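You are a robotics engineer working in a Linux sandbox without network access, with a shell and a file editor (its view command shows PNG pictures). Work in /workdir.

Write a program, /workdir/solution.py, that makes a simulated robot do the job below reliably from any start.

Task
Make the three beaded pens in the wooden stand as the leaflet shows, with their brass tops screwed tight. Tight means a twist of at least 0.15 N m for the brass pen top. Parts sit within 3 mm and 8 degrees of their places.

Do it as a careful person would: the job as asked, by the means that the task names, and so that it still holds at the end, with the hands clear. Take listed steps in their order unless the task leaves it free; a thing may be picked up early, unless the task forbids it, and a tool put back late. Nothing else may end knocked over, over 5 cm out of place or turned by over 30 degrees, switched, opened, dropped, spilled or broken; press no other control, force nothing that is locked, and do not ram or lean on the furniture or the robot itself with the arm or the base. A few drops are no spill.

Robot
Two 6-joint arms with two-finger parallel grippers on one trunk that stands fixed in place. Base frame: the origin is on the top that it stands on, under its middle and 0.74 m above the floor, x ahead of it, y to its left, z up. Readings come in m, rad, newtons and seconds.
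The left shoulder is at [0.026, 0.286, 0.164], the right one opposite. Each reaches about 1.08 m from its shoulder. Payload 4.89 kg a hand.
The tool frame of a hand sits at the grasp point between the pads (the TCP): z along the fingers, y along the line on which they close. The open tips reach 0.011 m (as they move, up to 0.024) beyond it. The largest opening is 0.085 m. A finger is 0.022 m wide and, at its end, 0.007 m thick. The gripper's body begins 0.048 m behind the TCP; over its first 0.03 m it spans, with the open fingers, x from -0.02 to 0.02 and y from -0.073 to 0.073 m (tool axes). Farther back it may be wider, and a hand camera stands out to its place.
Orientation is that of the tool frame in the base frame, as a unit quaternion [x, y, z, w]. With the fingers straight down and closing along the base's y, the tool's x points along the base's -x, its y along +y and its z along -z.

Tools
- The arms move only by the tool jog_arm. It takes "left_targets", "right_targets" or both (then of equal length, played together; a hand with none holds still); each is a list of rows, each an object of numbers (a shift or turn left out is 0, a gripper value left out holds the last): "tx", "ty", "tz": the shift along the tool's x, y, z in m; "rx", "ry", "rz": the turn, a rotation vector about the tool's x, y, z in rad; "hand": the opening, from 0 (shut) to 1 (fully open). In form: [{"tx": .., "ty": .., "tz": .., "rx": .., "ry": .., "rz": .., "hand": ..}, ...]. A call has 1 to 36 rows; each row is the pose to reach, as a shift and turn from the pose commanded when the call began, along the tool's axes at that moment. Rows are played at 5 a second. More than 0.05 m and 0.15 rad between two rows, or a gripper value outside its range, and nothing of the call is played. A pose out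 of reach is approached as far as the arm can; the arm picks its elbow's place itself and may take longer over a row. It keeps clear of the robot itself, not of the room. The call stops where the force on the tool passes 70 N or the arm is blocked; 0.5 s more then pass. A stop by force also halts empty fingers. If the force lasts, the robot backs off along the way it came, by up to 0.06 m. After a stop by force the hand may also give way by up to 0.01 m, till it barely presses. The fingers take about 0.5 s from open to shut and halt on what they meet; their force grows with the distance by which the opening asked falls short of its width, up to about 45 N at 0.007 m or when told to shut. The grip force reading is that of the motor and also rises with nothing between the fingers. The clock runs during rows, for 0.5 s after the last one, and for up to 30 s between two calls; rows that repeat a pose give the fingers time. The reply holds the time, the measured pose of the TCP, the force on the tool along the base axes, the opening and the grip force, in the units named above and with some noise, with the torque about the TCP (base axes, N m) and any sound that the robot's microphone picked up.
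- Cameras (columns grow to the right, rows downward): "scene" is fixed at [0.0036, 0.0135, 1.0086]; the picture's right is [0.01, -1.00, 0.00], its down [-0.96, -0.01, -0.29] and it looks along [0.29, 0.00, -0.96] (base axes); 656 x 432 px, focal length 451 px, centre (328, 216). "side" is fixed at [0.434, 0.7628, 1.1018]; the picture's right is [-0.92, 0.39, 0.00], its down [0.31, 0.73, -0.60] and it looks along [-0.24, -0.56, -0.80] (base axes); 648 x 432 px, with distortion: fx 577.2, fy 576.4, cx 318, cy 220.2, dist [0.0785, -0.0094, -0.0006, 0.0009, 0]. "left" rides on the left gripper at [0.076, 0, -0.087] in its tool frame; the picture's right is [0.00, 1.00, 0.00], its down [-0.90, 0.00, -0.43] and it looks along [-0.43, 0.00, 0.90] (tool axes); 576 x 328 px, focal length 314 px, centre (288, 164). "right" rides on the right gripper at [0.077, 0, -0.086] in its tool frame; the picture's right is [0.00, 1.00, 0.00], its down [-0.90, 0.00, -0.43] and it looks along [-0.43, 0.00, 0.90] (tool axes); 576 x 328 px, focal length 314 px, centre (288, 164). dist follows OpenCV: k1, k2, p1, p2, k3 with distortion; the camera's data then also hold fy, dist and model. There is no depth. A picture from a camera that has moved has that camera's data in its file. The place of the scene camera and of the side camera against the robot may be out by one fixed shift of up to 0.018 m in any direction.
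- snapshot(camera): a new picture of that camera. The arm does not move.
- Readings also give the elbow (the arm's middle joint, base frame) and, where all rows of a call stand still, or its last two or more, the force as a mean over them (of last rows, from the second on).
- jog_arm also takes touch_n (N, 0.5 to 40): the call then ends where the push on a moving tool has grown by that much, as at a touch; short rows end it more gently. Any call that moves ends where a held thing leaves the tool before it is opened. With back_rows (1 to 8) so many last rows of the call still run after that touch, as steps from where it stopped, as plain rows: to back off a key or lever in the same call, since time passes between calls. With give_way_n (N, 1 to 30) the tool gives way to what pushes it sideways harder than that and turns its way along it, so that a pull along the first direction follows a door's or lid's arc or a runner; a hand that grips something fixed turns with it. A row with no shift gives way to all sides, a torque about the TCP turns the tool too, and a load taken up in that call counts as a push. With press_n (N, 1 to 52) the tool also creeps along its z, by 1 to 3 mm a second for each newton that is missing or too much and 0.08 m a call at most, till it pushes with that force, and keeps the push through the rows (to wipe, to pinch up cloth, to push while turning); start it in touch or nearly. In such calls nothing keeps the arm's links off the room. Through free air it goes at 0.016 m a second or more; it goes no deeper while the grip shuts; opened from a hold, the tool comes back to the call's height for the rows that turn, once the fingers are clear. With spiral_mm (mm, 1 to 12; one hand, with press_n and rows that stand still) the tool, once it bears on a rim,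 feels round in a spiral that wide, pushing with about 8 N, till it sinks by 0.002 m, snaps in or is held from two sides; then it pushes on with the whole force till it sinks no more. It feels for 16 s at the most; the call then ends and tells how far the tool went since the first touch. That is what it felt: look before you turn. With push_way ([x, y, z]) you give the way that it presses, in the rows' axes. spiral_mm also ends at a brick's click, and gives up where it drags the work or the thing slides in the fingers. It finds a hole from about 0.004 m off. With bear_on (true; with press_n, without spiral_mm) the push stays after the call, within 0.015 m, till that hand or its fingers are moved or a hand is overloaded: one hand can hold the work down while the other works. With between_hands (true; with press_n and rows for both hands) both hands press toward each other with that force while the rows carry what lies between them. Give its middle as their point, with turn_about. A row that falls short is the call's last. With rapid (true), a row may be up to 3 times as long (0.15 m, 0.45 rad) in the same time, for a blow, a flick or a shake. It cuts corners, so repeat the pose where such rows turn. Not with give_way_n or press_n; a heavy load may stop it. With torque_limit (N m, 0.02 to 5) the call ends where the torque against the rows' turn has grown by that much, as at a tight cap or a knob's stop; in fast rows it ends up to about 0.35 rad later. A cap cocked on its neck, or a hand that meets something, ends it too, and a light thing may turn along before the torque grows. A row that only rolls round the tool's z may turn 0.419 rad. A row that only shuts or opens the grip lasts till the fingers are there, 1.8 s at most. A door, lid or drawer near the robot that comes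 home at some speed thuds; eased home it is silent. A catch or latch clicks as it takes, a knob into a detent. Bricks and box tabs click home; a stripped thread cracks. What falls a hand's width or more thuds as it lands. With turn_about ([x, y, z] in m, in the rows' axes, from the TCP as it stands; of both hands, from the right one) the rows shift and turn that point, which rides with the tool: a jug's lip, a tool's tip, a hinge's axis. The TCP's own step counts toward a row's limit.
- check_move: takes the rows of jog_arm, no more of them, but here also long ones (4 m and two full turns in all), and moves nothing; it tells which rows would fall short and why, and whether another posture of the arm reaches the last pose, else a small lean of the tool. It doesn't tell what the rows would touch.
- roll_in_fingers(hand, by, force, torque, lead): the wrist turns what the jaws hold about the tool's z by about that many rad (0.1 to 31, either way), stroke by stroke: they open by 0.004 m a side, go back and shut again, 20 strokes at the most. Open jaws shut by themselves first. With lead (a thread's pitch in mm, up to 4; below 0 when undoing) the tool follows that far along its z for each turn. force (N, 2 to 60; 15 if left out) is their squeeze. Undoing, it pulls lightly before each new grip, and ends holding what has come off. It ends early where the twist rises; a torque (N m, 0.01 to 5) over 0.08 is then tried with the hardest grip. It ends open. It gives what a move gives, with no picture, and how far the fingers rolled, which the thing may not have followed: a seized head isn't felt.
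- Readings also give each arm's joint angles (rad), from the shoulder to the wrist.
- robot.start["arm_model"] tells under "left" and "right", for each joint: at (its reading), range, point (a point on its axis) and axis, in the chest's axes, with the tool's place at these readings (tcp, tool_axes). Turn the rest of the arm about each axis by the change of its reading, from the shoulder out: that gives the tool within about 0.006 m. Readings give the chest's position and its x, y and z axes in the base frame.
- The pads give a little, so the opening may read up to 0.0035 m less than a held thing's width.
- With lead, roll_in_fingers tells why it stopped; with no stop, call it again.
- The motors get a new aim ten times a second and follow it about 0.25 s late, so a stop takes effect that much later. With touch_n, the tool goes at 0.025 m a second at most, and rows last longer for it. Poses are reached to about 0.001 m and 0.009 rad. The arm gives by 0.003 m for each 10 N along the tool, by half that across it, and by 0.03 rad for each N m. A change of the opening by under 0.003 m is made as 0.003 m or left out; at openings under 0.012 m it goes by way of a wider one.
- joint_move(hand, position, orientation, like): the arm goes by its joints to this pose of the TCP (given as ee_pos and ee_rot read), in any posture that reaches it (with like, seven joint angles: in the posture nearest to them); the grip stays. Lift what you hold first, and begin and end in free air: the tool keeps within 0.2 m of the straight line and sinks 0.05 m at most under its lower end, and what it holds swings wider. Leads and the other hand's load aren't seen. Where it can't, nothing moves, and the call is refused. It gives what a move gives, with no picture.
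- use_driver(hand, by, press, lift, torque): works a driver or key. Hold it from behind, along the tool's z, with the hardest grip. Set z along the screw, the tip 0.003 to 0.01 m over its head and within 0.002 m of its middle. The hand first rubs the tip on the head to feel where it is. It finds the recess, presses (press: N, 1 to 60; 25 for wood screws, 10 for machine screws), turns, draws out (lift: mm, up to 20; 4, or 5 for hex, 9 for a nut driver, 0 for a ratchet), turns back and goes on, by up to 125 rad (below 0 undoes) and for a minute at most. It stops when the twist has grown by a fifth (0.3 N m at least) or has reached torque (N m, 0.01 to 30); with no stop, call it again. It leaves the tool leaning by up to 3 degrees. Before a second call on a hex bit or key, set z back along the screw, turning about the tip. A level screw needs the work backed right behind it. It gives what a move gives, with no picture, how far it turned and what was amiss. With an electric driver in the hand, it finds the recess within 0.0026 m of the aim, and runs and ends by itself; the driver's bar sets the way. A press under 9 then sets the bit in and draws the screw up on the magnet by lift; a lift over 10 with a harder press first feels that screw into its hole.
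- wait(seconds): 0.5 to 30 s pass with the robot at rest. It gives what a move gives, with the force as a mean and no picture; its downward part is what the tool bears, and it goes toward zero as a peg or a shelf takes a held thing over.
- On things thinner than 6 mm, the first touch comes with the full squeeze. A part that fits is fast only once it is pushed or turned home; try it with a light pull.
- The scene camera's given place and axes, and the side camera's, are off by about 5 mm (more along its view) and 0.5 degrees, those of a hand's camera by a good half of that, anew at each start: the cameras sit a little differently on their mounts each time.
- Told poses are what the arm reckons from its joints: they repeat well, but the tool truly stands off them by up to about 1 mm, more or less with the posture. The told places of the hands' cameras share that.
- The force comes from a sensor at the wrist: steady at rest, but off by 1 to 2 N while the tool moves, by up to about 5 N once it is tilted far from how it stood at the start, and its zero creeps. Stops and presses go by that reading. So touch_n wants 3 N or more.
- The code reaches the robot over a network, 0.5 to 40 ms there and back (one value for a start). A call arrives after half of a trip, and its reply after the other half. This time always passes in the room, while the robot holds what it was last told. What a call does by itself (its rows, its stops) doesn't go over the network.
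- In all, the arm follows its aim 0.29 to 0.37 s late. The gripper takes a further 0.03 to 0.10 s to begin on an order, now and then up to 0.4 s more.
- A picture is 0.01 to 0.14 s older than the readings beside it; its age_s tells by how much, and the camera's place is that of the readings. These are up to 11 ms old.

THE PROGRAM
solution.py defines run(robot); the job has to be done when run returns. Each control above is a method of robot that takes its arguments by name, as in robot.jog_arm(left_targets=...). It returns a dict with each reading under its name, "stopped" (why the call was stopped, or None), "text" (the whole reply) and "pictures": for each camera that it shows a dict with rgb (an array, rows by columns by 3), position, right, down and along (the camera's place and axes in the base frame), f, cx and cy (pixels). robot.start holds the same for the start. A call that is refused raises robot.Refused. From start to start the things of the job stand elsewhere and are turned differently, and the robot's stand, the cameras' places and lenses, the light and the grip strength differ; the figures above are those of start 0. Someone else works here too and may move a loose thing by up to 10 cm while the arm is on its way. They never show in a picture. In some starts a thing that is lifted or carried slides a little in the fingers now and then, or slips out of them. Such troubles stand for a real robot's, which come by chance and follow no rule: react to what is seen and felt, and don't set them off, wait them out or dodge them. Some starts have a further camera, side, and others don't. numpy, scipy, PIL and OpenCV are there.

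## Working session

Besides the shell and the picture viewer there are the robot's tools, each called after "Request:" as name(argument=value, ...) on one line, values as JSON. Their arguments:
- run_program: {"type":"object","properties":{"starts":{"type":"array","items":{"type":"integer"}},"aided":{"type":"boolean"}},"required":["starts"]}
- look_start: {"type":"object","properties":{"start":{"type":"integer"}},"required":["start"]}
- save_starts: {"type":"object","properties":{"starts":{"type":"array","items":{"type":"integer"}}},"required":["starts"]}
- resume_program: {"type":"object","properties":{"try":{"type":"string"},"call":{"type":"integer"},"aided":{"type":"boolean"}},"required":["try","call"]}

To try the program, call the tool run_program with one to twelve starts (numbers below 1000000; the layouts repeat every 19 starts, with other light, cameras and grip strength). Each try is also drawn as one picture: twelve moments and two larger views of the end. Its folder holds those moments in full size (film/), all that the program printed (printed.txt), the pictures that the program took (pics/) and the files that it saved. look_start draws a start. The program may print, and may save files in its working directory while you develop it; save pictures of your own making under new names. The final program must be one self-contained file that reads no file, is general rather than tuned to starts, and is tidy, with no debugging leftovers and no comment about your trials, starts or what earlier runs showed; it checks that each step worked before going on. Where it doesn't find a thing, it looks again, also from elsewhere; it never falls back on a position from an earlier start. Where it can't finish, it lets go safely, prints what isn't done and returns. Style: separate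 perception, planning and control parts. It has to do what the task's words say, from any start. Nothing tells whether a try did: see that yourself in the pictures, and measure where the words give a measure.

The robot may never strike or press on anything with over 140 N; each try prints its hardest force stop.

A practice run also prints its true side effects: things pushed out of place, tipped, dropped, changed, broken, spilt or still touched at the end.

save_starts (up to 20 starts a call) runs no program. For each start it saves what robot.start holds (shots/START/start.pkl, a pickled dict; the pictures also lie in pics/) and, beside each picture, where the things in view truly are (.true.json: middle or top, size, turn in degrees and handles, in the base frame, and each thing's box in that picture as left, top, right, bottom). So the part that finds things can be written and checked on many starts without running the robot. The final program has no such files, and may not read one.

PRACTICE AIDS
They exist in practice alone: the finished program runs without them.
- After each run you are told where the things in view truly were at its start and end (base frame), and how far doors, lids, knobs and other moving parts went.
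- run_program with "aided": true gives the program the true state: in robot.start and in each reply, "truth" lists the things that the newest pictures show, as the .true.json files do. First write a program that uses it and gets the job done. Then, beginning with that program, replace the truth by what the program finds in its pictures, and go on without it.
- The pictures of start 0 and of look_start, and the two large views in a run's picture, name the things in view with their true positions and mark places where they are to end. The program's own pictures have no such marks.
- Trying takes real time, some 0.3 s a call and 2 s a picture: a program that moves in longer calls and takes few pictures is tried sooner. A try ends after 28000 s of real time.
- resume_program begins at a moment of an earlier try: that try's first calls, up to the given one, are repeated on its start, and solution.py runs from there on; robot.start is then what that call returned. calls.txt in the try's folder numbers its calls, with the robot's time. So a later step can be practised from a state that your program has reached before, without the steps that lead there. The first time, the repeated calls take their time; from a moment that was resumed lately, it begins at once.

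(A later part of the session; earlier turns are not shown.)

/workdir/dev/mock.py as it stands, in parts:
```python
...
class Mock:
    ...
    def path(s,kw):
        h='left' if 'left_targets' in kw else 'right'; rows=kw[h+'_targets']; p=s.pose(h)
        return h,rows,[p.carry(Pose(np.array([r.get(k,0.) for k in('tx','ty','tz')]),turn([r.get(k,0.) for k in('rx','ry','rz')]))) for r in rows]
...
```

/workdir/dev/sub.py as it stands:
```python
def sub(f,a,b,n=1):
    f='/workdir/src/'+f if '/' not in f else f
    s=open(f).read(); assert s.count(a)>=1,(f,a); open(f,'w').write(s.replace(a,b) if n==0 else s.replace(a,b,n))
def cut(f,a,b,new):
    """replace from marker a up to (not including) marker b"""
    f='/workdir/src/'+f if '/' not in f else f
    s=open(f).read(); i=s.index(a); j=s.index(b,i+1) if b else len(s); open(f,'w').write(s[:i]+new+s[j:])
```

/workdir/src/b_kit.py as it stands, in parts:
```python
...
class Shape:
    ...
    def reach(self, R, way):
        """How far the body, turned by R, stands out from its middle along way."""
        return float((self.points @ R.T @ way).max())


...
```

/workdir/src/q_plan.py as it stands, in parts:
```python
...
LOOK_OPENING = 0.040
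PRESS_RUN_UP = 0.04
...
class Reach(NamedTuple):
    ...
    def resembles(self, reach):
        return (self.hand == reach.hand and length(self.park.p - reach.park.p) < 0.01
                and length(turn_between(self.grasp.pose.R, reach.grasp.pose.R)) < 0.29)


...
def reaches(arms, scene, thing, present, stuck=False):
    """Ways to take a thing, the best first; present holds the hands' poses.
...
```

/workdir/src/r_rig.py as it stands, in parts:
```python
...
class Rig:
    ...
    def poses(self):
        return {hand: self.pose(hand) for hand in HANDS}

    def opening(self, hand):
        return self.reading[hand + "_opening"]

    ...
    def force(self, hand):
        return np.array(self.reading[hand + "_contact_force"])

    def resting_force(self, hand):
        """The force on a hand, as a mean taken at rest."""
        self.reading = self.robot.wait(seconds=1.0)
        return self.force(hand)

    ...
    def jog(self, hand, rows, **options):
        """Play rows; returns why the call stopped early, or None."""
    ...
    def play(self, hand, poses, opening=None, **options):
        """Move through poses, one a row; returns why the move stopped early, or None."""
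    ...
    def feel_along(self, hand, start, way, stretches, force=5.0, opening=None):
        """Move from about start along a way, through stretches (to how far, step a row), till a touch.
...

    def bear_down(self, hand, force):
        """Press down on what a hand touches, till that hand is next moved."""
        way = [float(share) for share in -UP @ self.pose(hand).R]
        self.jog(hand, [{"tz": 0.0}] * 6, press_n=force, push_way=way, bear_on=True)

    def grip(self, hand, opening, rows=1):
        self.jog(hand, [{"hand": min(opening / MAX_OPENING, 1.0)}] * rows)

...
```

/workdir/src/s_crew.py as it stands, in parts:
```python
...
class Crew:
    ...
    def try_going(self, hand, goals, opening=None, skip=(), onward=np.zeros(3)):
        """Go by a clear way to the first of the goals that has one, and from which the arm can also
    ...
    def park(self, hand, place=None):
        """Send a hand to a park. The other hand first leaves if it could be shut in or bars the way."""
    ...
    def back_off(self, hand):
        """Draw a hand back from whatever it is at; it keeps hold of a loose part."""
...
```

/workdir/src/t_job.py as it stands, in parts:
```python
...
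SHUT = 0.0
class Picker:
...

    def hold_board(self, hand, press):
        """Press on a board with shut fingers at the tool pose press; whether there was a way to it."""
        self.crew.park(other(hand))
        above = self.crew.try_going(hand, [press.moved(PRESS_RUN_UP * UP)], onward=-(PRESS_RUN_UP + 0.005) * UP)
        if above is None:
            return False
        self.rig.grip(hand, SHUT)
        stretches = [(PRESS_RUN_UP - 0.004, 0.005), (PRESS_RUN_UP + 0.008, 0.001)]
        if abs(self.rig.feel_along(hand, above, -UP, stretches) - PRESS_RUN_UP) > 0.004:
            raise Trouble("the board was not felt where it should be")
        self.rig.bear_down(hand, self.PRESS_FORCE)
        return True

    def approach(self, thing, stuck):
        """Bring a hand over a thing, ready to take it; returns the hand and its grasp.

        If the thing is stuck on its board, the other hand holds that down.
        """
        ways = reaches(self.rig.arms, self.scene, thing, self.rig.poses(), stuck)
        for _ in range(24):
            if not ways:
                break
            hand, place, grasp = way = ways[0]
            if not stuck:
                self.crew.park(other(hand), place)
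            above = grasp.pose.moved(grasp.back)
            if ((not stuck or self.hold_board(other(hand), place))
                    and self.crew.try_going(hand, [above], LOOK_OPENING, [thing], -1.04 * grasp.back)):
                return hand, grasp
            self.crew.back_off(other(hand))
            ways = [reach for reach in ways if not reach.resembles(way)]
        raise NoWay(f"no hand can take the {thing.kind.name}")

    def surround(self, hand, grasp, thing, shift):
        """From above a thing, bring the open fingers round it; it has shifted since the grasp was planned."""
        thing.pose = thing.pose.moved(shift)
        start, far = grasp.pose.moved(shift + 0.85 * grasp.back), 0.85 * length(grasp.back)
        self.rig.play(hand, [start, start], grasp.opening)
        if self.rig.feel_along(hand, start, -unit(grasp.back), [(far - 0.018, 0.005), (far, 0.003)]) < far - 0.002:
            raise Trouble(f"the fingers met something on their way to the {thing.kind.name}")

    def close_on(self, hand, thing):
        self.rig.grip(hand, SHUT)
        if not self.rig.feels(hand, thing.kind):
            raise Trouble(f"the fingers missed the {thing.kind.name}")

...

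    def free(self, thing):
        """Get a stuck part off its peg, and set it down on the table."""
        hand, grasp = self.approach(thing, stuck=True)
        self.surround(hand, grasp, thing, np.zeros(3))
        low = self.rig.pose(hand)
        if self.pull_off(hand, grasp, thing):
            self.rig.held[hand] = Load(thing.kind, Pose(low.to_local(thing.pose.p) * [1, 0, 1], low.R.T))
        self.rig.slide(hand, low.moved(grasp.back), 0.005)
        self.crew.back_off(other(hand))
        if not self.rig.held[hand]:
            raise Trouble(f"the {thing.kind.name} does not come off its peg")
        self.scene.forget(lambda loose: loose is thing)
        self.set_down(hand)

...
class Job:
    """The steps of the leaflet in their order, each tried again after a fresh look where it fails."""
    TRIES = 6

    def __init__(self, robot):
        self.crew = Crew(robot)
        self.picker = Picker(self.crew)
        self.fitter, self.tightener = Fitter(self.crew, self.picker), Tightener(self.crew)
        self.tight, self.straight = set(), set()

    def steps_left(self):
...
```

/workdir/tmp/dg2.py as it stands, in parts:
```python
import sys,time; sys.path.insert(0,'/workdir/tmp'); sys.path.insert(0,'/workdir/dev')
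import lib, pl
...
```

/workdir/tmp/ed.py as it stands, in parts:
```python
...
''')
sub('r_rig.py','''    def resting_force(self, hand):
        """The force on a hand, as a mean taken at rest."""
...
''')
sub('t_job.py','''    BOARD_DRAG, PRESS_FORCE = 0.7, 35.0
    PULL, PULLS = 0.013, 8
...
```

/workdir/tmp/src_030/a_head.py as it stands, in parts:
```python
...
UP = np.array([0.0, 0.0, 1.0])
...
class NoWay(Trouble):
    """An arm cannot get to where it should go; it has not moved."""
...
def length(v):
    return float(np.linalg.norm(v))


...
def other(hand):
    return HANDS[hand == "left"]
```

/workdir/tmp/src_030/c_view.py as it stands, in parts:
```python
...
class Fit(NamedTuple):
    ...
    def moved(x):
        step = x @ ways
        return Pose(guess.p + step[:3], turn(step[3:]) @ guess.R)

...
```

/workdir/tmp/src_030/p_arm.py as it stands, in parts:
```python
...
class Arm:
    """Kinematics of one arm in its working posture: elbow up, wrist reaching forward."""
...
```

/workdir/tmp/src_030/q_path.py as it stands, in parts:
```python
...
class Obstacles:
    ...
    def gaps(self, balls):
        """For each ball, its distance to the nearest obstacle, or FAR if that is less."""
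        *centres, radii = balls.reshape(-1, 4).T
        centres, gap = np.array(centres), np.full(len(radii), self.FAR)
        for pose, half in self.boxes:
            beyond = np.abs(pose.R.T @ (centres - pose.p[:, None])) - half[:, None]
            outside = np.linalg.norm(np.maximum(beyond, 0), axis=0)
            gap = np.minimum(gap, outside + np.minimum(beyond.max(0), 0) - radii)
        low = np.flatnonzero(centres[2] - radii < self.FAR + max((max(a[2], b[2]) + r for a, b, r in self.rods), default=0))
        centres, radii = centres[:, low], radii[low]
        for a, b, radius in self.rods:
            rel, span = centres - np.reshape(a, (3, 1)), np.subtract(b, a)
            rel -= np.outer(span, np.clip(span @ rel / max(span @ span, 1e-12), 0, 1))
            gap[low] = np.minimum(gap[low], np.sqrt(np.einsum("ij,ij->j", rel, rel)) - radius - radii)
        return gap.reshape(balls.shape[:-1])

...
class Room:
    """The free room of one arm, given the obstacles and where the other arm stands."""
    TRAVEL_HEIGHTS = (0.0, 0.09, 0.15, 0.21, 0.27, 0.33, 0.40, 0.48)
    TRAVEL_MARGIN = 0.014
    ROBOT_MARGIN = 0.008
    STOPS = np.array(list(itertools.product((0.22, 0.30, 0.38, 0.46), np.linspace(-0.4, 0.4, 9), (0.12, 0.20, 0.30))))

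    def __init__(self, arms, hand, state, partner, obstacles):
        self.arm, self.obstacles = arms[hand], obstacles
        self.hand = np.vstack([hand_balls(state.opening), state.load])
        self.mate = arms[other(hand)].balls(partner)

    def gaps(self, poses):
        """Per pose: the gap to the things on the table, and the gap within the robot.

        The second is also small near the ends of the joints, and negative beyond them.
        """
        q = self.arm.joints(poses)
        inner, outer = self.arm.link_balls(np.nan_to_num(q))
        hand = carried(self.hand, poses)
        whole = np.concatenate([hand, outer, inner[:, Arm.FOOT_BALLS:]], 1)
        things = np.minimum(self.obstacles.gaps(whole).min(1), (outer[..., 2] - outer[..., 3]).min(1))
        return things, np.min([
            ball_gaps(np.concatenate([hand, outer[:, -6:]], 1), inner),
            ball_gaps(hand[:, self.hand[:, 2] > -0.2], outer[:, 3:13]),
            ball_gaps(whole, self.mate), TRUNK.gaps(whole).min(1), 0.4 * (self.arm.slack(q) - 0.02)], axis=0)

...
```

```bash
cd /workdir; cat src/f_close.py; cat src/b_kit.py
```

```text
# =============================================================================
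# Perception: close looks
# =============================================================================

BARE_STRETCH, BARE_ROD = (-0.005, PEN_SHOULDER - 0.018), PEN_SHOULDER + 0.008
PEN_LEANS = 0.02 * np.array([[0, -0.02, 0, 1, 0, 0], [0.02, 0, 0, 0, 1, 0]])
STEADY_SHIFTS, SLIDING_SHIFTS = (0.003, 0.0005, 0.0002), (0.002, 0.0005, 0.004)
PAD_MIDDLE = np.array([0.0, 0.0, 0.015])


def facing_ends(view, shape, pose):
    """The open ends of a part that a view looks into."""
    return [end for end in shape.open_ends if end * pose.R[:, 2] @ unit(view.camera.p - pose.p) > 0.25]


def part_traces(views, kind, mouths=True):
    """What to look for of a bead or top: its outline and the mouths of its hole."""
    shape, insides = kind.shape, [view.likeness(kind.colour) for view in views]

    def traces(pose):
        found = [Trace(view, *silhouette(view, pose, shape.points), inside) for view, inside in zip(views, insides)]
        for view in views if mouths else ():
            for end in facing_ends(view, shape, pose):
                rim = circle(MOUTH_RADIUS, end * shape.half, shape.sides)
                found.append(Trace(view, *silhouette(view, pose, rim, 1.5), view.holes))
        return found

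    return traces


def mouth_seen(views, shape, pose):
    """Whether a view shows a dark hole where a mouth of the part should be."""
    return any(sample(view.holes, view.project(pose.to_base(circle(0.0015, end * shape.half)))).mean() > 0.3
               for view in views for end in facing_ends(view, shape, pose))


def resting_attitudes(shape):
    """The ways in which a part may rest, to start a fit from."""
    ways = spins_of(shape)
    if len(shape.open_ends) == 1:
        ways.append(turn([np.pi, 0, 0]))
    for tilt in shape.lies_at:
        ways += [turn_z(yaw) @ turn([tilt, 0, 0]) for yaw in np.arange(12) * np.pi / 6]
    return ways


def study_part(views, kind, place):
    """The best fit of a bead or top that lies near a place, in whatever attitude."""
    loose = freedom([0.005, 0.005, 0.003 if len(views) > 1 else 0.001])
    middle = fit_outlines(part_traces(views, kind, mouths=False), upright_at(place), loose, (14, 8, 4)).pose.p
    traces = part_traces(views, kind)
    ways = freedom([0.002, 0.002, 0.002 if len(views) > 1 else 0.001], [0.15, 0.15, 0.2])
    fits = [fit_outlines(traces, Pose(middle, R), ways, (5, 3, 2)) for R in resting_attitudes(kind.shape)]
    best = fit_outlines(traces, max(fits, key=merit_of).pose, ways, (3, 2, 2))
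    if best.pose.R[2, 2] < 0 and len(kind.shape.open_ends) == 2:
        return best._replace(pose=Pose(best.pose.p, best.pose.R @ turn([np.pi, 0, 0])))
    return best


def side_trace(view, pose, radius, low, high, inside):
    """The two long edges of a cylinder on the axis of pose, between two heights on that axis."""
    across = unit(np.cross(UP, pose.to_local(view.camera.p)))
    ends = view.project(pose.to_base([low * UP, high * UP, low * UP + radius * across]))
    normal = unit(ends[1] - ends[0])[::-1] * [1, -1]
    normal *= np.sign(normal @ (ends[2] - ends[0]))
    axis = np.outer(np.linspace(low, high, int(np.clip(length(ends[1] - ends[0]) / 2.5, 4, 24))), UP)
    return Trace(view, np.vstack([axis + radius * across, axis - radius * across]),
                 np.repeat([normal, -normal], len(axis), 0), inside)


def end_trace(view, pose, inside):
    """The arcs, facing a view, in which the paint on a pen's barrel ends."""
    facing = bearing(pose.to_local(view.camera.p))
    arc = BARREL.radius * np.array([heading(facing + angle) for angle in np.linspace(-0.8, 0.8, 8)])
    low, high = view.project(pose.to_base(np.outer(PEN_PAINT, UP)))
    return Trace(view, np.vstack([arc + height * UP for height in PEN_PAINT]),
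                 np.repeat([unit(low - high), unit(high - low)], len(arc), 0), inside)


def paint_traces(views, kind, sides=True):
    """What to look for of the paint on a pen's barrel: its ends and its sides."""
    pairs = [(view, view.likeness(kind.colour)) for view in views]
    return lambda pose: ([end_trace(view, pose, inside) for view, inside in pairs]
                         + [side_trace(view, pose, BARREL.radius, *PEN_PAINT, inside) for view, inside in pairs if sides])


def fit_barrel(views, kind, guess, stretch, ways, reaches):
    """Fit a stretch of a pen's barrel. Its glossy sides mirror what is near, so it is rated by its middle's colour."""
    likenesses = [view.likeness(kind.colour) for view in views]
    insides = [(likeness + cv2.dilate(likeness, np.ones((1, 7)))) / 2 for likeness in likenesses]

    def traces(pose):
        return [side_trace(view, pose, BARREL.radius, *stretch, inside) for view, inside in zip(views, insides)]

    pose = fit_outlines(traces, guess, ways, reaches).pose
    middle = pose.to_base(np.outer(np.linspace(*stretch, 16), UP))
    colour = np.concatenate([sample(likeness, view.project(middle))[view.shows(middle)]
                             for view, likeness in zip(views, likenesses)])
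    return Fit(pose, float(colour.sum()), len(colour))


def fit_rod(views, guess, low, ways, reaches):
    """Fit a pen's rod from a height on the pen to its end."""
    return fit_outlines(lambda pose: [side_trace(view, pose, ROD_RADIUS, low, PEN_END - 0.001, view.streaks)
                                      for view in views], guess, ways, reaches)


def study_standing_pen(views, kind, guess):
    barrel = fit_barrel(views, kind, guess, BARE_STRETCH, freedom([0.006, 0.006, 0], [0.01, 0.01, 0]), (14, 8, 4, 2))
    ways = np.vstack([freedom([0.0005, 0.0005, 0]), PEN_LEANS])
    rod = fit_rod(views, barrel.pose, BARE_ROD, ways, (5, 3, 2))
    return barrel._replace(pose=rod.pose, hits=barrel.hits * (1 + rod.support))


def rod_contrast(views, pose):
    """How clearly a thin line shows where the rod of a lying pen should be."""
    rod, contrasts = pose.to_base(np.outer(np.linspace(PEN_SHOULDER + 0.012, PEN_END - 0.004, 12), UP)), []
    strip = rod[:, None] + np.outer(np.linspace(-0.004, 0.004, 9), unit(np.cross(pose.R[:, 2], UP)))
    for view in views:
        colours = sample(view.rgb, view.project(strip))
        from_sides = [np.linalg.norm(colours[:, 3:6] - colours[:, [side]], axis=-1) for side in (0, -1)]
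        contrasts += list(np.minimum(*from_sides).max(1)[view.shows(strip).all(1)])
    return (sum(contrasts) + 15.0) / (len(contrasts) + 1)


def study_lying_pen(views, kind, guess):
    ways = freedom([0.004, 0.004, 0.008], [0.1, 0.1, 0], guess.R)
    fit = max((fit_outlines(paint_traces(views, kind), guess.moved(shift * guess.R[:, 2]), ways, (20, 12, 6, 3, 2))
               for shift in (-0.016, -0.004, 0.008)), key=merit_of)
    reversed_pose = fit.pose.carry(Pose(sum(PEN_PAINT) * UP, turn([np.pi, 0, 0])))
    return fit._replace(pose=max(fit.pose, reversed_pose, key=lambda pose: rod_contrast(views, pose)))


def study_loose(views, thing):
    """The best fit of a loose thing near its supposed pose."""
    if thing.kind.shape is not BARREL:
        return study_part(views, thing.kind, thing.pose.p)
    return (study_standing_pen if thing.upright else study_lying_pen)(views, thing.kind, thing.pose)


def shift_of(view, thing):
    """How far a thing stands from where it was seen before; None if it is gone."""
    kind, pose = thing.kind, thing.pose
    if kind.shape is BARREL and thing.upright:
        ways = freedom([0, 0.002, 0], axes=view.hand.R)
        fit = max(fit_rod([view], pose, BARE_ROD, ways, (8, 4, 2)),
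                  fit_barrel([view], kind, pose, BARE_STRETCH, ways, (8, 4, 2)), key=support_of)
    else:
        traces = (paint_traces if kind.shape is BARREL else part_traces)([view], kind)
        fit = fit_outlines(traces, pose, freedom([0.002, 0.002, 0]), (8, 4, 2, 2))
    return fit.pose.p - pose.p if fit.support > 0.4 else None


def spins_of(shape):
    return [turn_z(spin) for spin in ((0, 0.35, 0.7) if shape is FACETED else (0,))]


def fit_held_part(views, held, shifts):
    """Fit a bead or top between the fingers, which may be off by shifts along the tool's axes.

    The outline of a top tells too little of its tilt, so that is kept as it was gripped.
    """
    views, shape = [view.in_hand() for view in views], held.kind.shape
    ways = freedom(shifts, [0, 0, 0] if shape is TOP else [0.02 if shape is FACETED else 0.1, 0.12, 0.2])
    return max((fit_outlines(part_traces(views, held.kind), Pose(held.pose.p, held.pose.R @ spin), ways,
                             (10, 5, 3, 2, 2)) for spin in spins_of(shape)), key=merit_of)


def fit_held_pen(view, held):
    """Fit a pen between the fingers, where it may have slid along the pads and swivelled."""
    views = [view.in_hand()]
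    sides = fit_barrel(views, held.kind, held.pose, (PEN_POINT + 0.015, 0.02),
                       freedom([0, 0.0003, 0], [0.005, 0, 0], held.pose.R @ leaning(held.pose.R[1], np.eye(3)[1])),
                       (6, 3, 2))
    swivel = np.array([0, 0.06, 0])
    ways = np.vstack([freedom([0.001, 0, 0.003]), [*np.cross(swivel, held.pose.p - PAD_MIDDLE), *swivel]])
    ends = fit_outlines(paint_traces(views, held.kind, sides=False), sides.pose, ways, (14, 8, 4, 2))
    return sides._replace(pose=ends.pose) if ends.support > 0.3 else sides


def as_gripped(view, thing):
    """A thing as the fingers hold it that have just shut on it: midway, and straight if it has straight sides."""
    p, R = view.hand.inverse().carry(thing.pose)
    if thing.kind.shape not in (ROUND, DISC):
        R = leaning(R[:, 2] * [1, 0, 1], R[:, 2]) @ R
    held = Load(thing.kind, Pose(p * [1, 0, 1], R))
    if thing.kind.shape is not BARREL:
        steady, by_size = (fit_held_part([view], held, shifts) for shifts in (STEADY_SHIFTS, SLIDING_SHIFTS))
        if steady.support > 0.5 and length(steady.pose.p - held.pose.p) < 0.002:
            held.pose, held.size_error = steady.pose, by_size.pose.p - steady.pose.p
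    return held


def study_held(view, held):
    """The fit, in the tool frame, of a part between the fingers. If it has slid, its size tells how far off it is."""
    if held.kind.shape is BARREL:
        return fit_held_pen(view, held)
    fit = fit_held_part([view], held, STEADY_SHIFTS)
    if length(fit.pose.p - held.pose.p) < 0.0008:
        return fit
    fit = fit_held_part([view], held, SLIDING_SHIFTS)
    return fit._replace(pose=fit.pose.moved(-held.size_error))


def study_stacked(views, kind, place, depth_doubt=0.0005):
    """The fit of a bead or top that sits on a rod near a place."""
    ways = freedom([0.003, 0.003, depth_doubt], [0, 0, 0.3 * (kind.shape is FACETED)])
    traces = part_traces(views, kind, mouths=False)
    return max((fit_outlines(traces, Pose(place, spin), ways, (10, 5, 3, 2)) for spin in spins_of(kind.shape)),
               key=merit_of)


def stack_height(beads):
    """The top of some beads on a pen, above the middle of its barrel."""
    return PEN_SHOULDER + sum(2 * kind.shape.half for kind in beads)


def study_seated(views, socket, kind, bare):
    """The fit of the barrel of a pen in the stand, where it may lean."""
    return fit_barrel(views, kind, upright_at([*socket[:2], SEATED_PEN_HEIGHT]),
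                      BARE_STRETCH if bare else (-0.005, 0.014),
                      np.vstack([PEN_LEANS, freedom([0.0006, 0.0006, 0])]), (6, 3, 2))


def lean_toward(socket, point):
    """The attitude of a pen in a socket whose axis passes through a point."""
    return leaning(point - [*socket[:2], SEATED_PEN_HEIGHT - 0.02])


def study_last(views, socket, stack, depth_doubt=0.0005):
    """The fit of the last part of a stack, and the height on the pen at which its middle belongs."""
    fit = study_seated(views, socket, stack[0], len(stack) == 1)
    if len(stack) == 1:
        rod = fit_rod(views, fit.pose, BARE_ROD, freedom([0.001, 0.001, 0]), (5, 3, 2))
        clearer = max(fit, rod, key=support_of) if rod.support > 0.15 else rod  # An empty socket looks like a barrel.
        return clearer._replace(pose=rod.pose), 0.0
    last = stack[-1].shape
    height = PEN_END - TOP_RESTS_BY + last.half if last is TOP else stack_height(stack[1:]) - last.half
    return study_stacked(views, stack[-1], fit.pose.to_base(height * UP), depth_doubt), height


def last_in_place(views, socket, stack):
    fit, _ = study_last(views, socket, stack, 0.003 if stack[-1].shape is TOP else 0.0005)
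    return fit.support > 0.4 and fit.hits > 6


def study_rod(views, socket, stack):
    """The pose of a pen with its beads in the stand; None if it is not seen there."""
    fit, height = study_last(views, socket, stack)
    if fit.support < 0.3:
        return None
    if not height:
        return fit.pose
    R, low = lean_toward(socket, fit.pose.p), min(stack_height(stack[1:]) + 0.006, PEN_END - 0.005)
    return fit_rod(views, Pose(fit.pose.p - R @ (height * UP), R), low, freedom([0.0004, 0.0004, 0]), (2, 2)).pose


def study_top(views, socket, stack):
    """The pose of the top on a pen, with z along the pen; None if it is not seen there."""
    fit, _ = study_last(views, socket, stack, 0.003)
    return Pose(fit.pose.p, lean_toward(socket, fit.pose.p)) if fit.support > 0.45 and fit.hits > 20 else None


def barrel_aside(view, kind, place):
    """How far a pen's barrel stands from a place, along the line on which the fingers close; or None."""
    fit = fit_barrel([view], kind, upright_at(place), (-0.012, 0.015),
                     freedom([0, 0.003, 0], [0.02, 0, 0], view.hand.R), (12, 6, 3, 2))
    return fit.pose.p - place if fit.support > 0.4 else None


# =============================================================================
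# The kit
# =============================================================================

def circle(radius, z, sides=24):
    angles = np.arange(sides) * 2 * np.pi / sides
    return np.column_stack([radius * np.cos(angles), radius * np.sin(angles), np.full(sides, z)])


def corners(half):
    return np.array(list(itertools.product((-1, 1), repeat=3))) * half


@dataclass(frozen=True)
class Shape:
    """A convex body of revolution about its z axis, around its middle, and the tilts at which it can lie."""
    profile: tuple
    width: float
    sides: int = 24
    open_ends: tuple = (1, -1)
    lies_at: tuple = (np.pi / 2,)

    @property
    def points(self):
        return np.vstack([circle(r, z, self.sides) for r, z in self.profile])

    @property
    def radius(self):
        return max(r for r, _ in self.profile)

    @property
    def half(self):
        return max(z for _, z in self.profile)

    def reach(self, R, way):
        """How far the body, turned by R, stands out from its middle along way."""
        return float((self.points @ R.T @ way).max())


def in_mm(*profile):
    return tuple((r / 1000, z / 1000) for r, z in profile)


def mirrored(*profile):
    return in_mm(*profile, *((r, -z) for r, z in profile))


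ROUND = Shape(mirrored((8.7, 0.3), (7.95, 3.1), (6.2, 5.8), (4.0, 8.0)), width=0.018, lies_at=(0.55, 1.15, 1.57))
DISC = Shape(mirrored((12.0, 2.3), (8.0, 4.2), (4.0, 5.0)), width=0.024)
FACETED = Shape(mirrored((11.2, 4.45), (8.0, 7.0)), width=0.020, sides=6)
TOP = Shape(in_mm((6.15, -8.25), (7.65, -6.7), (7.85, 3.5), (6.1, 6.8), (2.95, 8.25)), width=0.016,
            open_ends=(-1,), lies_at=(1.52, 2.15, 2.77))
BARREL = Shape(in_mm((5.0, -44.0), (5.0, 44.0)), width=0.010, open_ends=())
MOUTH_RADIUS = 0.0027


class Kind(NamedTuple):
    name: str
    colour: str
    shape: Shape


def bead(colour, form):
    shape = {"round": ROUND, "disc": DISC, "faceted": FACETED}[form]
    return Kind(f"{colour} {form} bead", colour, shape)


def pen(colour):
    return Kind(f"{colour} pen", colour, BARREL)


BRASS_TOP = Kind("brass top", "brass", TOP)

# The stand, the boards that the kit comes on and the leaflet; their origins lie on the table.
STAND_HALF = np.array([0.100, 0.035, 0.020])
SOCKETS = np.array([[-0.065, 0, 0.041], [0, 0, 0.041], [0.065, 0, 0.041]])
RING_RADIUS = 0.011
PLATE, PLATE_HALF = np.array([0, -0.0295, 0.041]), np.array([0.030, 0.0035, 0.0005])
BOARD_HALF = np.array([0.080, 0.090, 0.004])
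BEAD_PEGS = np.array(list(itertools.product((-0.055, 0, 0.055), (-0.06, 0, 0.06), [0])))
TOP_PEGS = np.array(list(itertools.product([-0.045], (-0.06, 0, 0.06), [0])))
PEN_HOLDERS = np.array(list(itertools.product([0.040], (-0.06, 0, 0.06), [0])))
COLLAR_HEIGHT, PIN_HEIGHT, HOLDER_HEIGHT = 0.013, 0.021, 0.033
PEG_PLAY = 0.0018
LEAFLET_SHEET = Pose(np.array([0.0743, 0.0, 0.1356]), turn([0.0, np.pi / 6, 0.0]))
LEAFLET_HALF = np.array([0.001, 0.210, 0.1485])
WALL_BEHIND_LEAFLET = 0.20
TABLE_SIZE = (0.78, 1.40)

# A pen from the middle of its barrel: its point, the shoulder that the beads rest on, the end of its rod.
PEN_POINT, PEN_SHOULDER, PEN_END = -0.044, 0.044, 0.091
PEN_PAINT = (-0.032, 0.040)
ROD_RADIUS = 0.0012
SEATED_PEN_HEIGHT = 0.052
ROD_END_HEIGHT = SEATED_PEN_HEIGHT + PEN_END

# How far the rod reaches into a top that rests on it and into one that is screwed home, and the thread's pitch.
TOP_RESTS_BY, TOP_SEATS_BY = 0.002, 0.006
THREAD_PITCH = 0.00065
TIGHT_TWIST = 0.15

# The leaflet: the pens from left to right, seen from the stand's brass plate, and their parts from below.
RECIPE = (
    (pen("gold"), bead("red", "round"), bead("white", "disc"), bead("green", "faceted"), BRASS_TOP),
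    (pen("pink"), bead("teal", "faceted"), bead("blue", "round"), bead("orange", "disc"), BRASS_TOP),
    (pen("navy"), bead("yellow", "disc"), bead("purple", "faceted"), bead("pink", "round"), BRASS_TOP))
```

```bash
cd /workdir; ls runs | tail -8; for r in 032_start6 032_start25 032_start11 032_start30; do echo == $r; grep -E "bear_down|resting_force|pull_off|TROUBLE|STOP" runs/$r/log.txt | cut -c1-170 | head -24; done
```

```text
031_start49
031_start6
032_start11
032_start25
032_start30
032_start44
032_start49
032_start6
== 032_start6
  #40 t93 bear_down right F [-0.8, 1.4, 0.8] z 32.4 stopped in row 4 (right hand): the arm was blocked (forearm on something outside); the commanded pose is now the measu
  #45 t102 resting_force left [0.  0.1 0.7] z 34.6 op 28.5
  #50 t108 resting_force left [-1.9 -1.6 20.4] z 55.3 op 0.0
  #53 t112 bear_down right F [-1.1, 2.0, 0.5] z 45.9 stopped in row 3 (right hand): the arm was blocked (forearm on something outside); the commanded pose is now the meas
  #57 t118 resting_force left [ 0.2  0.  -1.4] z 43.5 op 16.8
  #60 t122 bear_down right F [-0.5, 0.6, 1.0] z 48.1 stopped in row 5 (right hand): the arm was blocked (forearm on something outside); the commanded pose is now the meas
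  #64 t128 resting_force left [-0.1 -0.2 -1.1] z 44.4 op 17.3
  #67 t132 bear_down right F [-0.8, 1.4, 0.6] z 50.0 stopped in row 5 (right hand): the arm was blocked (forearm on something outside); the commanded pose is now the meas
  #71 t137 resting_force left [-0.1  0.1 -0.9] z 43.7 op 17.3
  #74 t141 bear_down right F [-1.1, 1.3, 0.9] z 51.8 stopped in row 5 (right hand): the arm was blocked (forearm on something outside); the commanded pose is now the meas
  #78 t147 resting_force left [-0.6  0.3 -1.1] z 44.6 op 16.8
  #81 t151 bear_down right F [-1.1, 1.8, 1.4] z 53.7 stopped in row 5 (right hand): the arm was blocked (forearm on something outside); the commanded pose is now the meas
  #85 t156 resting_force left [ 0.4 -0.2 -1.5] z 44.3 op 17.3
  #88 t160 bear_down right F [-1.2, 1.3, 0.9] z 55.9 stopped in row 5 (right hand): the arm was blocked (forearm on something outside); the commanded pose is now the meas
  #92 t166 resting_force left [-0.5  0.  -0.7] z 43.4 op 16.8
  #94 t169 resting_force left [-0.4 -0.2 -0.4] z 47.1 op 16.8
  #96 t171 resting_force left [ 0.   0.1 -0.8] z 49.5 op 17.3
  #98 t172 pull_off CAME
== 032_start25
  #40 t93 bear_down right F [0.9, 0.8, 2.4] z 31.8 stopped in row 4 (right hand): the arm was blocked (forearm on something outside); the commanded pose is now the measur
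  #45 t101 resting_force left [-0.4  0.1  0.1] z 34.5 op 28.3
  #50 t107 resting_force left [2.1 0.2 4.8] z 53.1 op 0.0
  #53 t111 bear_down right F [0.6, 0.8, 1.8] z 45.8 stopped in row 3 (right hand): the arm was blocked (forearm on something outside); the commanded pose is now the measu
  #57 t117 resting_force left [ 0.1 -0.4 -1.9] z 43.3 op 16.8
  #60 t121 bear_down right F [0.7, 0.6, 1.8] z 47.0 stopped in row 5 (right hand): the arm was blocked (forearm on something outside); the commanded pose is now the measu
  #64 t126 resting_force left [-0.1  0.3 -0.8] z 43.7 op 17.2
  #66 t129 resting_force left [ 0.2  0.1 -0.9] z 46.7 op 17.2
  #68 t131 resting_force left [-0.4 -0.3 -0.8] z 49.4 op 17.2
  #70 t132 pull_off CAME
== 032_start11
  #38 t87 bear_down right F [-9.8, -4.6, 45.0] z 33.4 None
  #43 t96 resting_force left [ 0.2  0.1 -0.3] z 34.4 op 28.1
  #47 t101 resting_force left [0.  0.6 1.9] z 48.0 op 17.3
  #50 t104 bear_down right F [-7.3, -1.8, 45.3] z 33.2 None
  #54 t110 resting_force left [ 2.2  5.2 -4.8] z 42.2 op 16.8
  #57 t115 bear_down right F [-7.1, -1.4, 45.2] z 33.2 None
  #61 t120 resting_force left [ 4.9  7.3 -5.8] z 42.2 op 17.3
  #64 t124 bear_down right F [-7.3, -1.4, 45.1] z 33.2 None
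  #72 t134 resting_force left [ 0.   0.2 -0.4] z 56.5 op 17.3
  #74 t137 resting_force left [ 0.1  0.  -0.2] z 58.5 op 17.3
  #76 t139 resting_force left [ 0.1  0.2 -0.3] z 61.7 op 17.3
  #78 t140 pull_off CAME
== 032_start30
  #38 t85 bear_down right F [-8.2, -11.2, 45.7] z 32.8 None
  #43 t94 resting_force left [ 0.1 -0.7  1. ] z 34.7 op 28.3
  #46 t97 resting_force left [ 3.   3.4 -6.2] z 43.7 op 17.5
  #49 t102 bear_down right F [-7.5, -9.9, 45.5] z 32.8 None
  #53 t108 resting_force left [ 3.7  5.9 -3.3] z 43.5 op 18.0
  #56 t112 bear_down right F [-6.8, -7.6, 45.2] z 32.9 None
  #63 t121 resting_force left [-3.2  2.5 16.3] z 57.7 op 0.0
  #66 t125 bear_down right F [-7.8, -9.6, 45.6] z 32.9 None
  #70 t131 resting_force left [-0.8  0.9 -2.4] z 42.8 op 17.5
  #73 t135 bear_down right F [-7.3, -8.7, 45.6] z 32.9 None
  #79 t143 resting_force left [  1.2   4.1 -10.6] z 47.3 op 18.0
  #82 t147 bear_down right F [-7.5, -8.6, 45.4] z 32.9 None
  #88 t155 resting_force left [ 1.5  4.7 -7.6] z 47.4 op 17.5
  #91 t158 bear_down right F [-7.3, -8.4, 45.5] z 32.9 None
  #98 t168 resting_force left [-1.3  1.7 16.4] z 58.4 op 0.0
  #101 t171 bear_down right F [-7.6, -8.6, 45.1] z 32.9 None
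  #108 t181 resting_force left [-0.7  0.3  0. ] z 52.7 op 18.0
  #111 t185 bear_down right F [-6.6, -6.7, 44.7] z 32.8 None
  #113 t188 pull_off TROUBLE the fingers missed the blue round bead
  #114 t190 jog STOP stopped in row 5 (left hand): the held thing left the tool; the commanded pose is now the measured one | stopped in row 5 (left hand): the held thing
```

```bash
cd /workdir; cat dev/e19.py; cat dev/sub.py; cat dev/rec.py
```

```text
_T=[None]
def _note(self,hand,low,tag):
    rig=self.rig; r=rig.reading; self.crew.look(hand); tr=_truth(_T[0].kind,_T[0].pose.p)
    log(' ',tag,'dz %.1f'%(1000*(rig.pose(hand).p-low.p)[2]),'F',r[hand+'_contact_force'],'op %.1f'%(1000*rig.opening(hand)),tr and 'z %.0f tilt %s it %s'%(1000*tr['centre'][2],tr.get('tilt'),_mm(rig.pose(hand).to_local(tr['centre']))))
_tug=Picker.tug; _po=Picker.pull_off
def _tug2(self,hand,low,idle):
    d=1000*(self.rig.pose(hand).p-low.p)[2]; n=_R[0].n; r=_tug(self,hand,low,idle); _note(self,hand,low,'pull from %.1f calls %d'%(d,_R[0].n-n)); return r
def _po2(self,hand,grasp,thing):
    _T[0]=thing; tip=min(self.rig.pose(other(hand)).to_base(tip_corners(0.)),key=lambda c:c[2])
    log('VARIANT pitch %.2f tip %.1f lever %.2f'%(angle_between(grasp.pose.R[:,2],-UP),1000*grasp.pose.to_base(tip_corners(.018))[:,2].min(),leverage(self.scene.board_near(thing.pose.p).pose,tip,thing.pose.p)))
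    return _po(self,hand,grasp,thing)
Picker.tug=_tug2; Picker.pull_off=_po2
def run(robot):
    _R[0]=r=_Rec(robot)
    try:
        job=Job(r); c=job.crew; c.rise(); c.survey()
        kind=bead('red','round') if c.scene.stand.p[1]>-.06 else bead('blue','round')
        for n in range(3):
            try:
                if n: job.regroup(0,1)
                h=job.picker.fetch(kind); log('FETCHED',h); break
            except Trouble as e: log('GAVE UP',e)
    except Exception: log(_tb.format_exc()); print(_tb.format_exc()[-300:])
    log('END calls %d t %.0f'%(r.n,r.t))
def sub(f,a,b,n=1):
    f='/workdir/src/'+f if '/' not in f else f
    s=open(f).read(); assert s.count(a)>=1,(f,a); open(f,'w').write(s.replace(a,b) if n==0 else s.replace(a,b,n))
def cut(f,a,b,new):
    """replace from marker a up to (not including) marker b"""
    f='/workdir/src/'+f if '/' not in f else f
    s=open(f).read(); i=s.index(a); j=s.index(b,i+1) if b else len(s); open(f,'w').write(s[:i]+new+s[j:])


# ---- dev recorder ----
import pickle as _pk, time as _tm, traceback as _tb
_L=open('log.txt','w')
def log(*a):
    print(*a,file=_L); _L.flush()
class _Rec:
    def __init__(s,r):
        s._r=r; s.Refused=r.Refused; s.start=dict(r.start); s.f=open('rec.pkl','wb'); s.n=0; s.truth=None
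        s._save('start',{},s.start)
    def _save(s,name,kw,rep):
        d=dict(rep)
        if d.get('truth'): s.truth=d['truth']
        s.t=d.get('time',getattr(s,'t',0))
        d['pictures']={c:{**p,'rgb':cv2.imencode('.png',p['rgb'])[1]} for c,p in rep.get('pictures',{}).items() if name!='start'}
        _pk.dump((name,kw,d),s.f); s.f.flush()
    def __getattr__(s,name):
        fn=getattr(s._r,name)
        def call(**kw):
            s.n+=1
            try: rep=fn(**kw)
            except s.Refused as e:
                _pk.dump((name,kw,str(e)),s.f); log('REFUSED',name,e); raise
            s._save(name,kw,rep); return rep
        return call
```

```bash
cd /workdir; cp -r src tmp/src_032; cat > tmp/ed33.py <<'EOF'
import sys; sys.path.insert(0,'/workdir/dev')
from sub import *
# 1. margin round the forearm and wrist
sub('q_path.py','''    ROBOT_MARGIN = 0.008
''','''    ROBOT_MARGIN = 0.008
    HOUSING_MARGIN = 0.022
''')
sub('q_path.py','''        whole = np.concatenate([hand, outer, inner[:, Arm.FOOT_BALLS:]], 1)
        things = np.minimum(self.obstacles.gaps(whole).min(1), (outer[..., 2] - outer[..., 3]).min(1))
''','''        whole = np.concatenate([hand, outer, inner[:, Arm.FOOT_BALLS:]], 1)
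        housings = outer + [0, 0, 0, self.HOUSING_MARGIN]
        things = self.obstacles.gaps(np.concatenate([hand, housings, inner[:, Arm.FOOT_BALLS:]], 1)).min(1)
        things = np.minimum(things, (housings[..., 2] - housings[..., 3]).min(1))
''')
sub('q_path.py','''        low = np.flatnonzero(centres[2] - radii < self.FAR + max((max(a[2], b[2]) + r for a, b, r in self.rods), default=0))
''','''        tallest = max((max(a[2], b[2]) + radius for a, b, radius in self.rods), default=0)
        low = np.flatnonzero(centres[2] - radii < tallest + self.FAR)
''')
# 2. a press that does not take
cut('r_rig.py','    def bear_down','    def grip','''    def bear_down(self, hand, force):
        """Press down on what a hand touches, till that hand is next moved; whether the push came about."""
        way = [float(share) for share in -UP @ self.pose(hand).R]
        stopped = self.jog(hand, [{"tz": 0.0}] * 6, press_n=force, push_way=way, bear_on=True)
        return not stopped and self.force(hand)[2] > force / 2

''')
cut('t_job.py','    def hold_board','    def surround','''    def hold_board(self, hand, press):
        """Press on a board with shut fingers at the tool pose press; whether that worked."""
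        self.crew.park(other(hand))
        above = self.crew.try_going(hand, [press.moved(PRESS_RUN_UP * UP)], onward=-(PRESS_RUN_UP + 0.005) * UP)
        if above is None:
            return False
        self.rig.grip(hand, SHUT)
        stretches = [(PRESS_RUN_UP - 0.004, 0.005), (PRESS_RUN_UP + 0.008, 0.001)]
        went = self.rig.feel_along(hand, above, -UP, stretches)
        return abs(went - PRESS_RUN_UP) < 0.004 and self.rig.bear_down(hand, self.PRESS_FORCE)

    def approach(self, thing, stuck):
        """Bring a hand over a thing, ready to take it; returns the hand and its grasp.

        If the thing is stuck on its board, the other hand holds that down.
        """
        ways = reaches(self.rig.arms, self.scene, thing, self.rig.poses(), stuck)
        for _ in range(24):
            if not ways:
                break
            hand, place, grasp = way = ways[0]
            if not stuck:
                self.crew.park(other(hand), place)
            if stuck and not self.hold_board(other(hand), place):
                ways = [reach for reach in ways if reach.park is not place]
            elif self.crew.try_going(hand, [grasp.pose.moved(grasp.back)], LOOK_OPENING, [thing], -1.04 * grasp.back):
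                return hand, grasp
            else:
                ways = [reach for reach in ways if not reach.resembles(way)]
            self.crew.back_off(other(hand))
        raise NoWay(f"no hand can take the {thing.kind.name}")

''')
cut('t_job.py','    def tug','    def free','''    def hangs_free(self, hand, idle):
        """Whether the fingers hold a part on which nothing drags; idle is the force on the empty hand."""
        drag = idle - self.rig.resting_force(hand)
        return drag[2] < self.BOARD_DRAG and length(drag) < 2.5 and self.rig.opening(hand) > 0.004

    def tug(self, hand, low, idle):
        """Pull a gripped part up from the tool pose low, and on while the fingers hold it firmly; whether it came."""
        self.rig.play(hand, [low.moved(0.0095 * UP)] * 3)
        for _ in range(6):
            pose = self.rig.pose(hand)
            if (idle - self.rig.force(hand))[2] < self.FIRM_PULL or pose.p[2] > low.p[2] + 0.012:
                break
            self.rig.play(hand, [pose.moved(0.003 * UP)] * 2)
        if not self.hangs_free(hand, idle):
            return False
        pose = self.rig.pose(hand)
        self.rig.feel_along(hand, pose, pose.R[:, 1], [(0.004, 0.001)], 4.0)
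        return self.hangs_free(hand, idle)

    def pull_off(self, hand, grasp, thing):
        """Work the part between the fingers off its pin, gripping it anew when they slide; whether it came."""
        low, idle = self.rig.pose(hand), self.rig.resting_force(hand)
        for _ in range(14):
            self.close_on(hand, thing)
            if self.tug(hand, low, idle):
                return True
            self.rig.grip(hand, grasp.opening, rows=4)
            if not self.rig.bear_down(other(hand), self.PRESS_FORCE):
                break
            rise = self.rig.pose(hand).p[2] - low.p[2]
            if self.rig.feel_along(hand, low.moved(rise * UP), -UP, [(rise, 0.003)]) < rise - 0.003:
                break
        return False

''')
sub('t_job.py','TRIES = 6','TRIES = 8')
EOF
python3 tmp/ed33.py
cat dev/rp.py dev/lib.py; awk 'length>120{print FILENAME": "FNR}' src/*.py
```

```text
import pickle,cv2,numpy as np
def records(run):
    out=[]
    with open(run+'/rec.pkl','rb') as f:
        while True:
            try: out.append(pickle.load(f))
            except EOFError: return out
def pic(rep):
    c,p=next(iter(rep['pictures'].items()))
    return c,{**p,'rgb':cv2.imdecode(p['rgb'],1)}
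def shots(run):
    out=[]
    for i,(n,kw,rep) in enumerate(records(run)):
        if n=='snapshot':
            c,p=pic(rep); out.append((i,c,p,rep))
    return out
import glob,sys,os
sys.path.insert(0,os.path.dirname(__file__))
exec(compile(''.join(open(f).read() for f in sorted(glob.glob('/workdir/src/*.py'))),'lib','exec'))
from data import data,records,pic
from mont import mont
def mkview(v,lens=None,balls=np.empty((0,4))): return View(Shot(v['pic'],Pose(v['p'],v['R']),v['opening'],balls),lens)
def draw(view,traces,pose,centre,half=35,z=5,gamma=0.7,label=''):
    c=np.round(view.project(centre)).astype(int); o=c-half
    im=np.pad(view.rgb.astype(np.uint8),((400,400),(400,400),(0,0)))[o[1]+400:o[1]+400+2*half,o[0]+400:o[0]+400+2*half]
    im=cv2.resize((255*(im/255.)**gamma).astype(np.uint8),None,fx=z,fy=z,interpolation=cv2.INTER_CUBIC)
    for t in traces:
        if t.view is not view: continue
        for u in view.project(pose.to_base(t.points)): cv2.circle(im,tuple(((u-o+.5)*z).astype(int)),1,(0,255,0),-1)
    cv2.putText(im,label,(2,12),0,0.42,(255,255,0),1)
    return im
def kind_of(name):
    name=name.strip('+')
    if 'top' in name: return BRASS_TOP
    c,f,_=name.split()
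    return pen('navy' if c=='blue' else c) if f=='beadable' else bead(c,f)
import pickle
def lenses(d):
    if 'L' not in d:
        key=repr(d['start']['left_ee_pos'])
        try: C=pickle.load(open('/workdir/tmp/lenses.pkl','rb'))
        except OSError: C={}
        if key not in C:
            C[key]={}
            for h in HANDS:
                vs=[v for v in d['views'] if v['hand']==h and v['kind']=='survey']
                l=calibrate([Shot(v['pic'],Pose(v['p'],v['R']),v['opening']) for v in vs])
                C[key][h]=(tuple(l.mount),l.cast)
            pickle.dump(C,open('/workdir/tmp/lenses.pkl','wb'))
        d['L']={h:Lens(Pose(*m),c) for h,(m,c) in C[key].items()}
    return d['L']
def views_of(d,kind=None,hand=None):
    out=[]
    for v in d['views']:
        if kind in (None,v['kind']) and hand in (None,v['hand']):
            V=mkview(v,lenses(d)[v['hand']]); V.raw=v; out.append(V)
    return out
def edgepts(t,pose,reach=2):
    uv=t.view.project(pose.to_base(t.points)); o,c,s=find_edges(t,uv,reach)
    return (uv+o[:,None]*t.normals)[c>0.2]
def hulldist(V,pose,pts,E):
    h=cv2.convexHull(V.project(pose.to_base(pts)).astype(np.float32),returnPoints=False)[:,0]
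    uv=V.project(pose.to_base(pts))[h]; s=np.roll(uv,-1,0)-uv; ok=np.linalg.norm(s,axis=1)>1e-6
    n=unit(s[ok])[:,::-1]*[1,-1]
    return (E@n.T-(uv[ok]*n).sum(1)).max(1)
def ortho(V,pose,xr,yr,res=0.00025,grid=0.01,gamma=.8):
    xs=np.arange(*xr,res); ys=np.arange(*yr,res)[::-1]
    P=pose.to_base(np.stack([*np.meshgrid(xs,ys),np.zeros((len(ys),len(xs)))],-1))
    im=(255*(cv2.remap(V.rgb.astype(np.uint8),V.project(P).astype(np.float32),None,cv2.INTER_CUBIC)/255.)**gamma).astype(np.uint8)
    if grid:
        for x in np.arange(np.ceil(xr[0]/grid)*grid,xr[1],grid):
            i=int(round((x-xr[0])/res)); im[::4,min(i,im.shape[1]-1)]=(0,0,255); cv2.putText(im,'%d'%round(x*1000),(i+1,10),0,0.35,(0,0,255))
        for y in np.arange(np.ceil(yr[0]/grid)*grid,yr[1],grid):
            i=len(ys)-1-int(round((y-yr[0])/res)); im[max(i,0),::4]=(0,0,255); cv2.putText(im,'%d'%round(y*1000),(1,i-1),0,0.35,(0,0,255))
    return im
def survey_views(d):
    vs=[]; arms={h:Arm(h,d['start']) for h in HANDS}
    for v in d['views']:
        if v['kind']!='survey': continue
        r=v['reading']
        B=np.vstack([arms[h].link_balls(arms[h].joints([Pose(np.array(r[h+'_ee_pos']),Rotation.from_quat(r[h+'_ee_rot']).as_matrix())]))[0][0] for h in HANDS])
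        V=mkview(v,lenses(d)[v['hand']],B); V.raw=v; vs.append(V)
    return vs
def run_views(run):
    """views of a recorded run by call number (lens calibrated like the program does)"""
    r=records('/workdir/runs/'+run); last=r[0][2]; S={}
    for i,(n,kw,rep) in enumerate(r):
        if isinstance(rep,dict) and 'left_ee_pos' in rep: last=rep
        if n=='snapshot':
            c,p=pic(rep); S[i]=(c,Shot(p,Pose(np.array(last[c+'_ee_pos']),Rotation.from_quat(last[c+'_ee_rot']).as_matrix()),last[c+'_opening']),rep.get('truth'))
    f='/workdir/tmp/lens_%s.pkl'%run
    if not os.path.exists(f):
        L={h:calibrate([s for c,s,_ in S.values() if c==h][:3]) for h in HANDS}
        pickle.dump({h:(tuple(l.mount),l.cast) for h,l in L.items()},open(f,'wb'))
    L={h:Lens(Pose(*m),c) for h,(m,c) in pickle.load(open(f,'rb')).items()}
    class Lazy(dict):
        def __missing__(s,i):
            V=View(S[i][1],L[S[i][0]]); V.truth=S[i][2]; V.name=S[i][0]; s[i]=V; return V
    out=Lazy(); out.numbers=list(S); return out
def sheet(V,nums,cols=3):
    ims=[]
    for i in nums:
        im=V[i].rgb.astype(np.uint8).copy(); cv2.putText(im,'%d %s'%(i,V[i].name),(4,16),0,0.55,(255,0,0),2); ims.append(im)
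    while len(ims)%cols: ims.append(ims[0]*0)
    cv2.imwrite('/workdir/tmp/a.png',np.vstack([np.hstack(ims[i:i+cols]) for i in range(0,len(ims),cols)])[...,::-1])
src/f_close.py: 84
src/q_plan.py: 161
src/q_plan.py: 224
```

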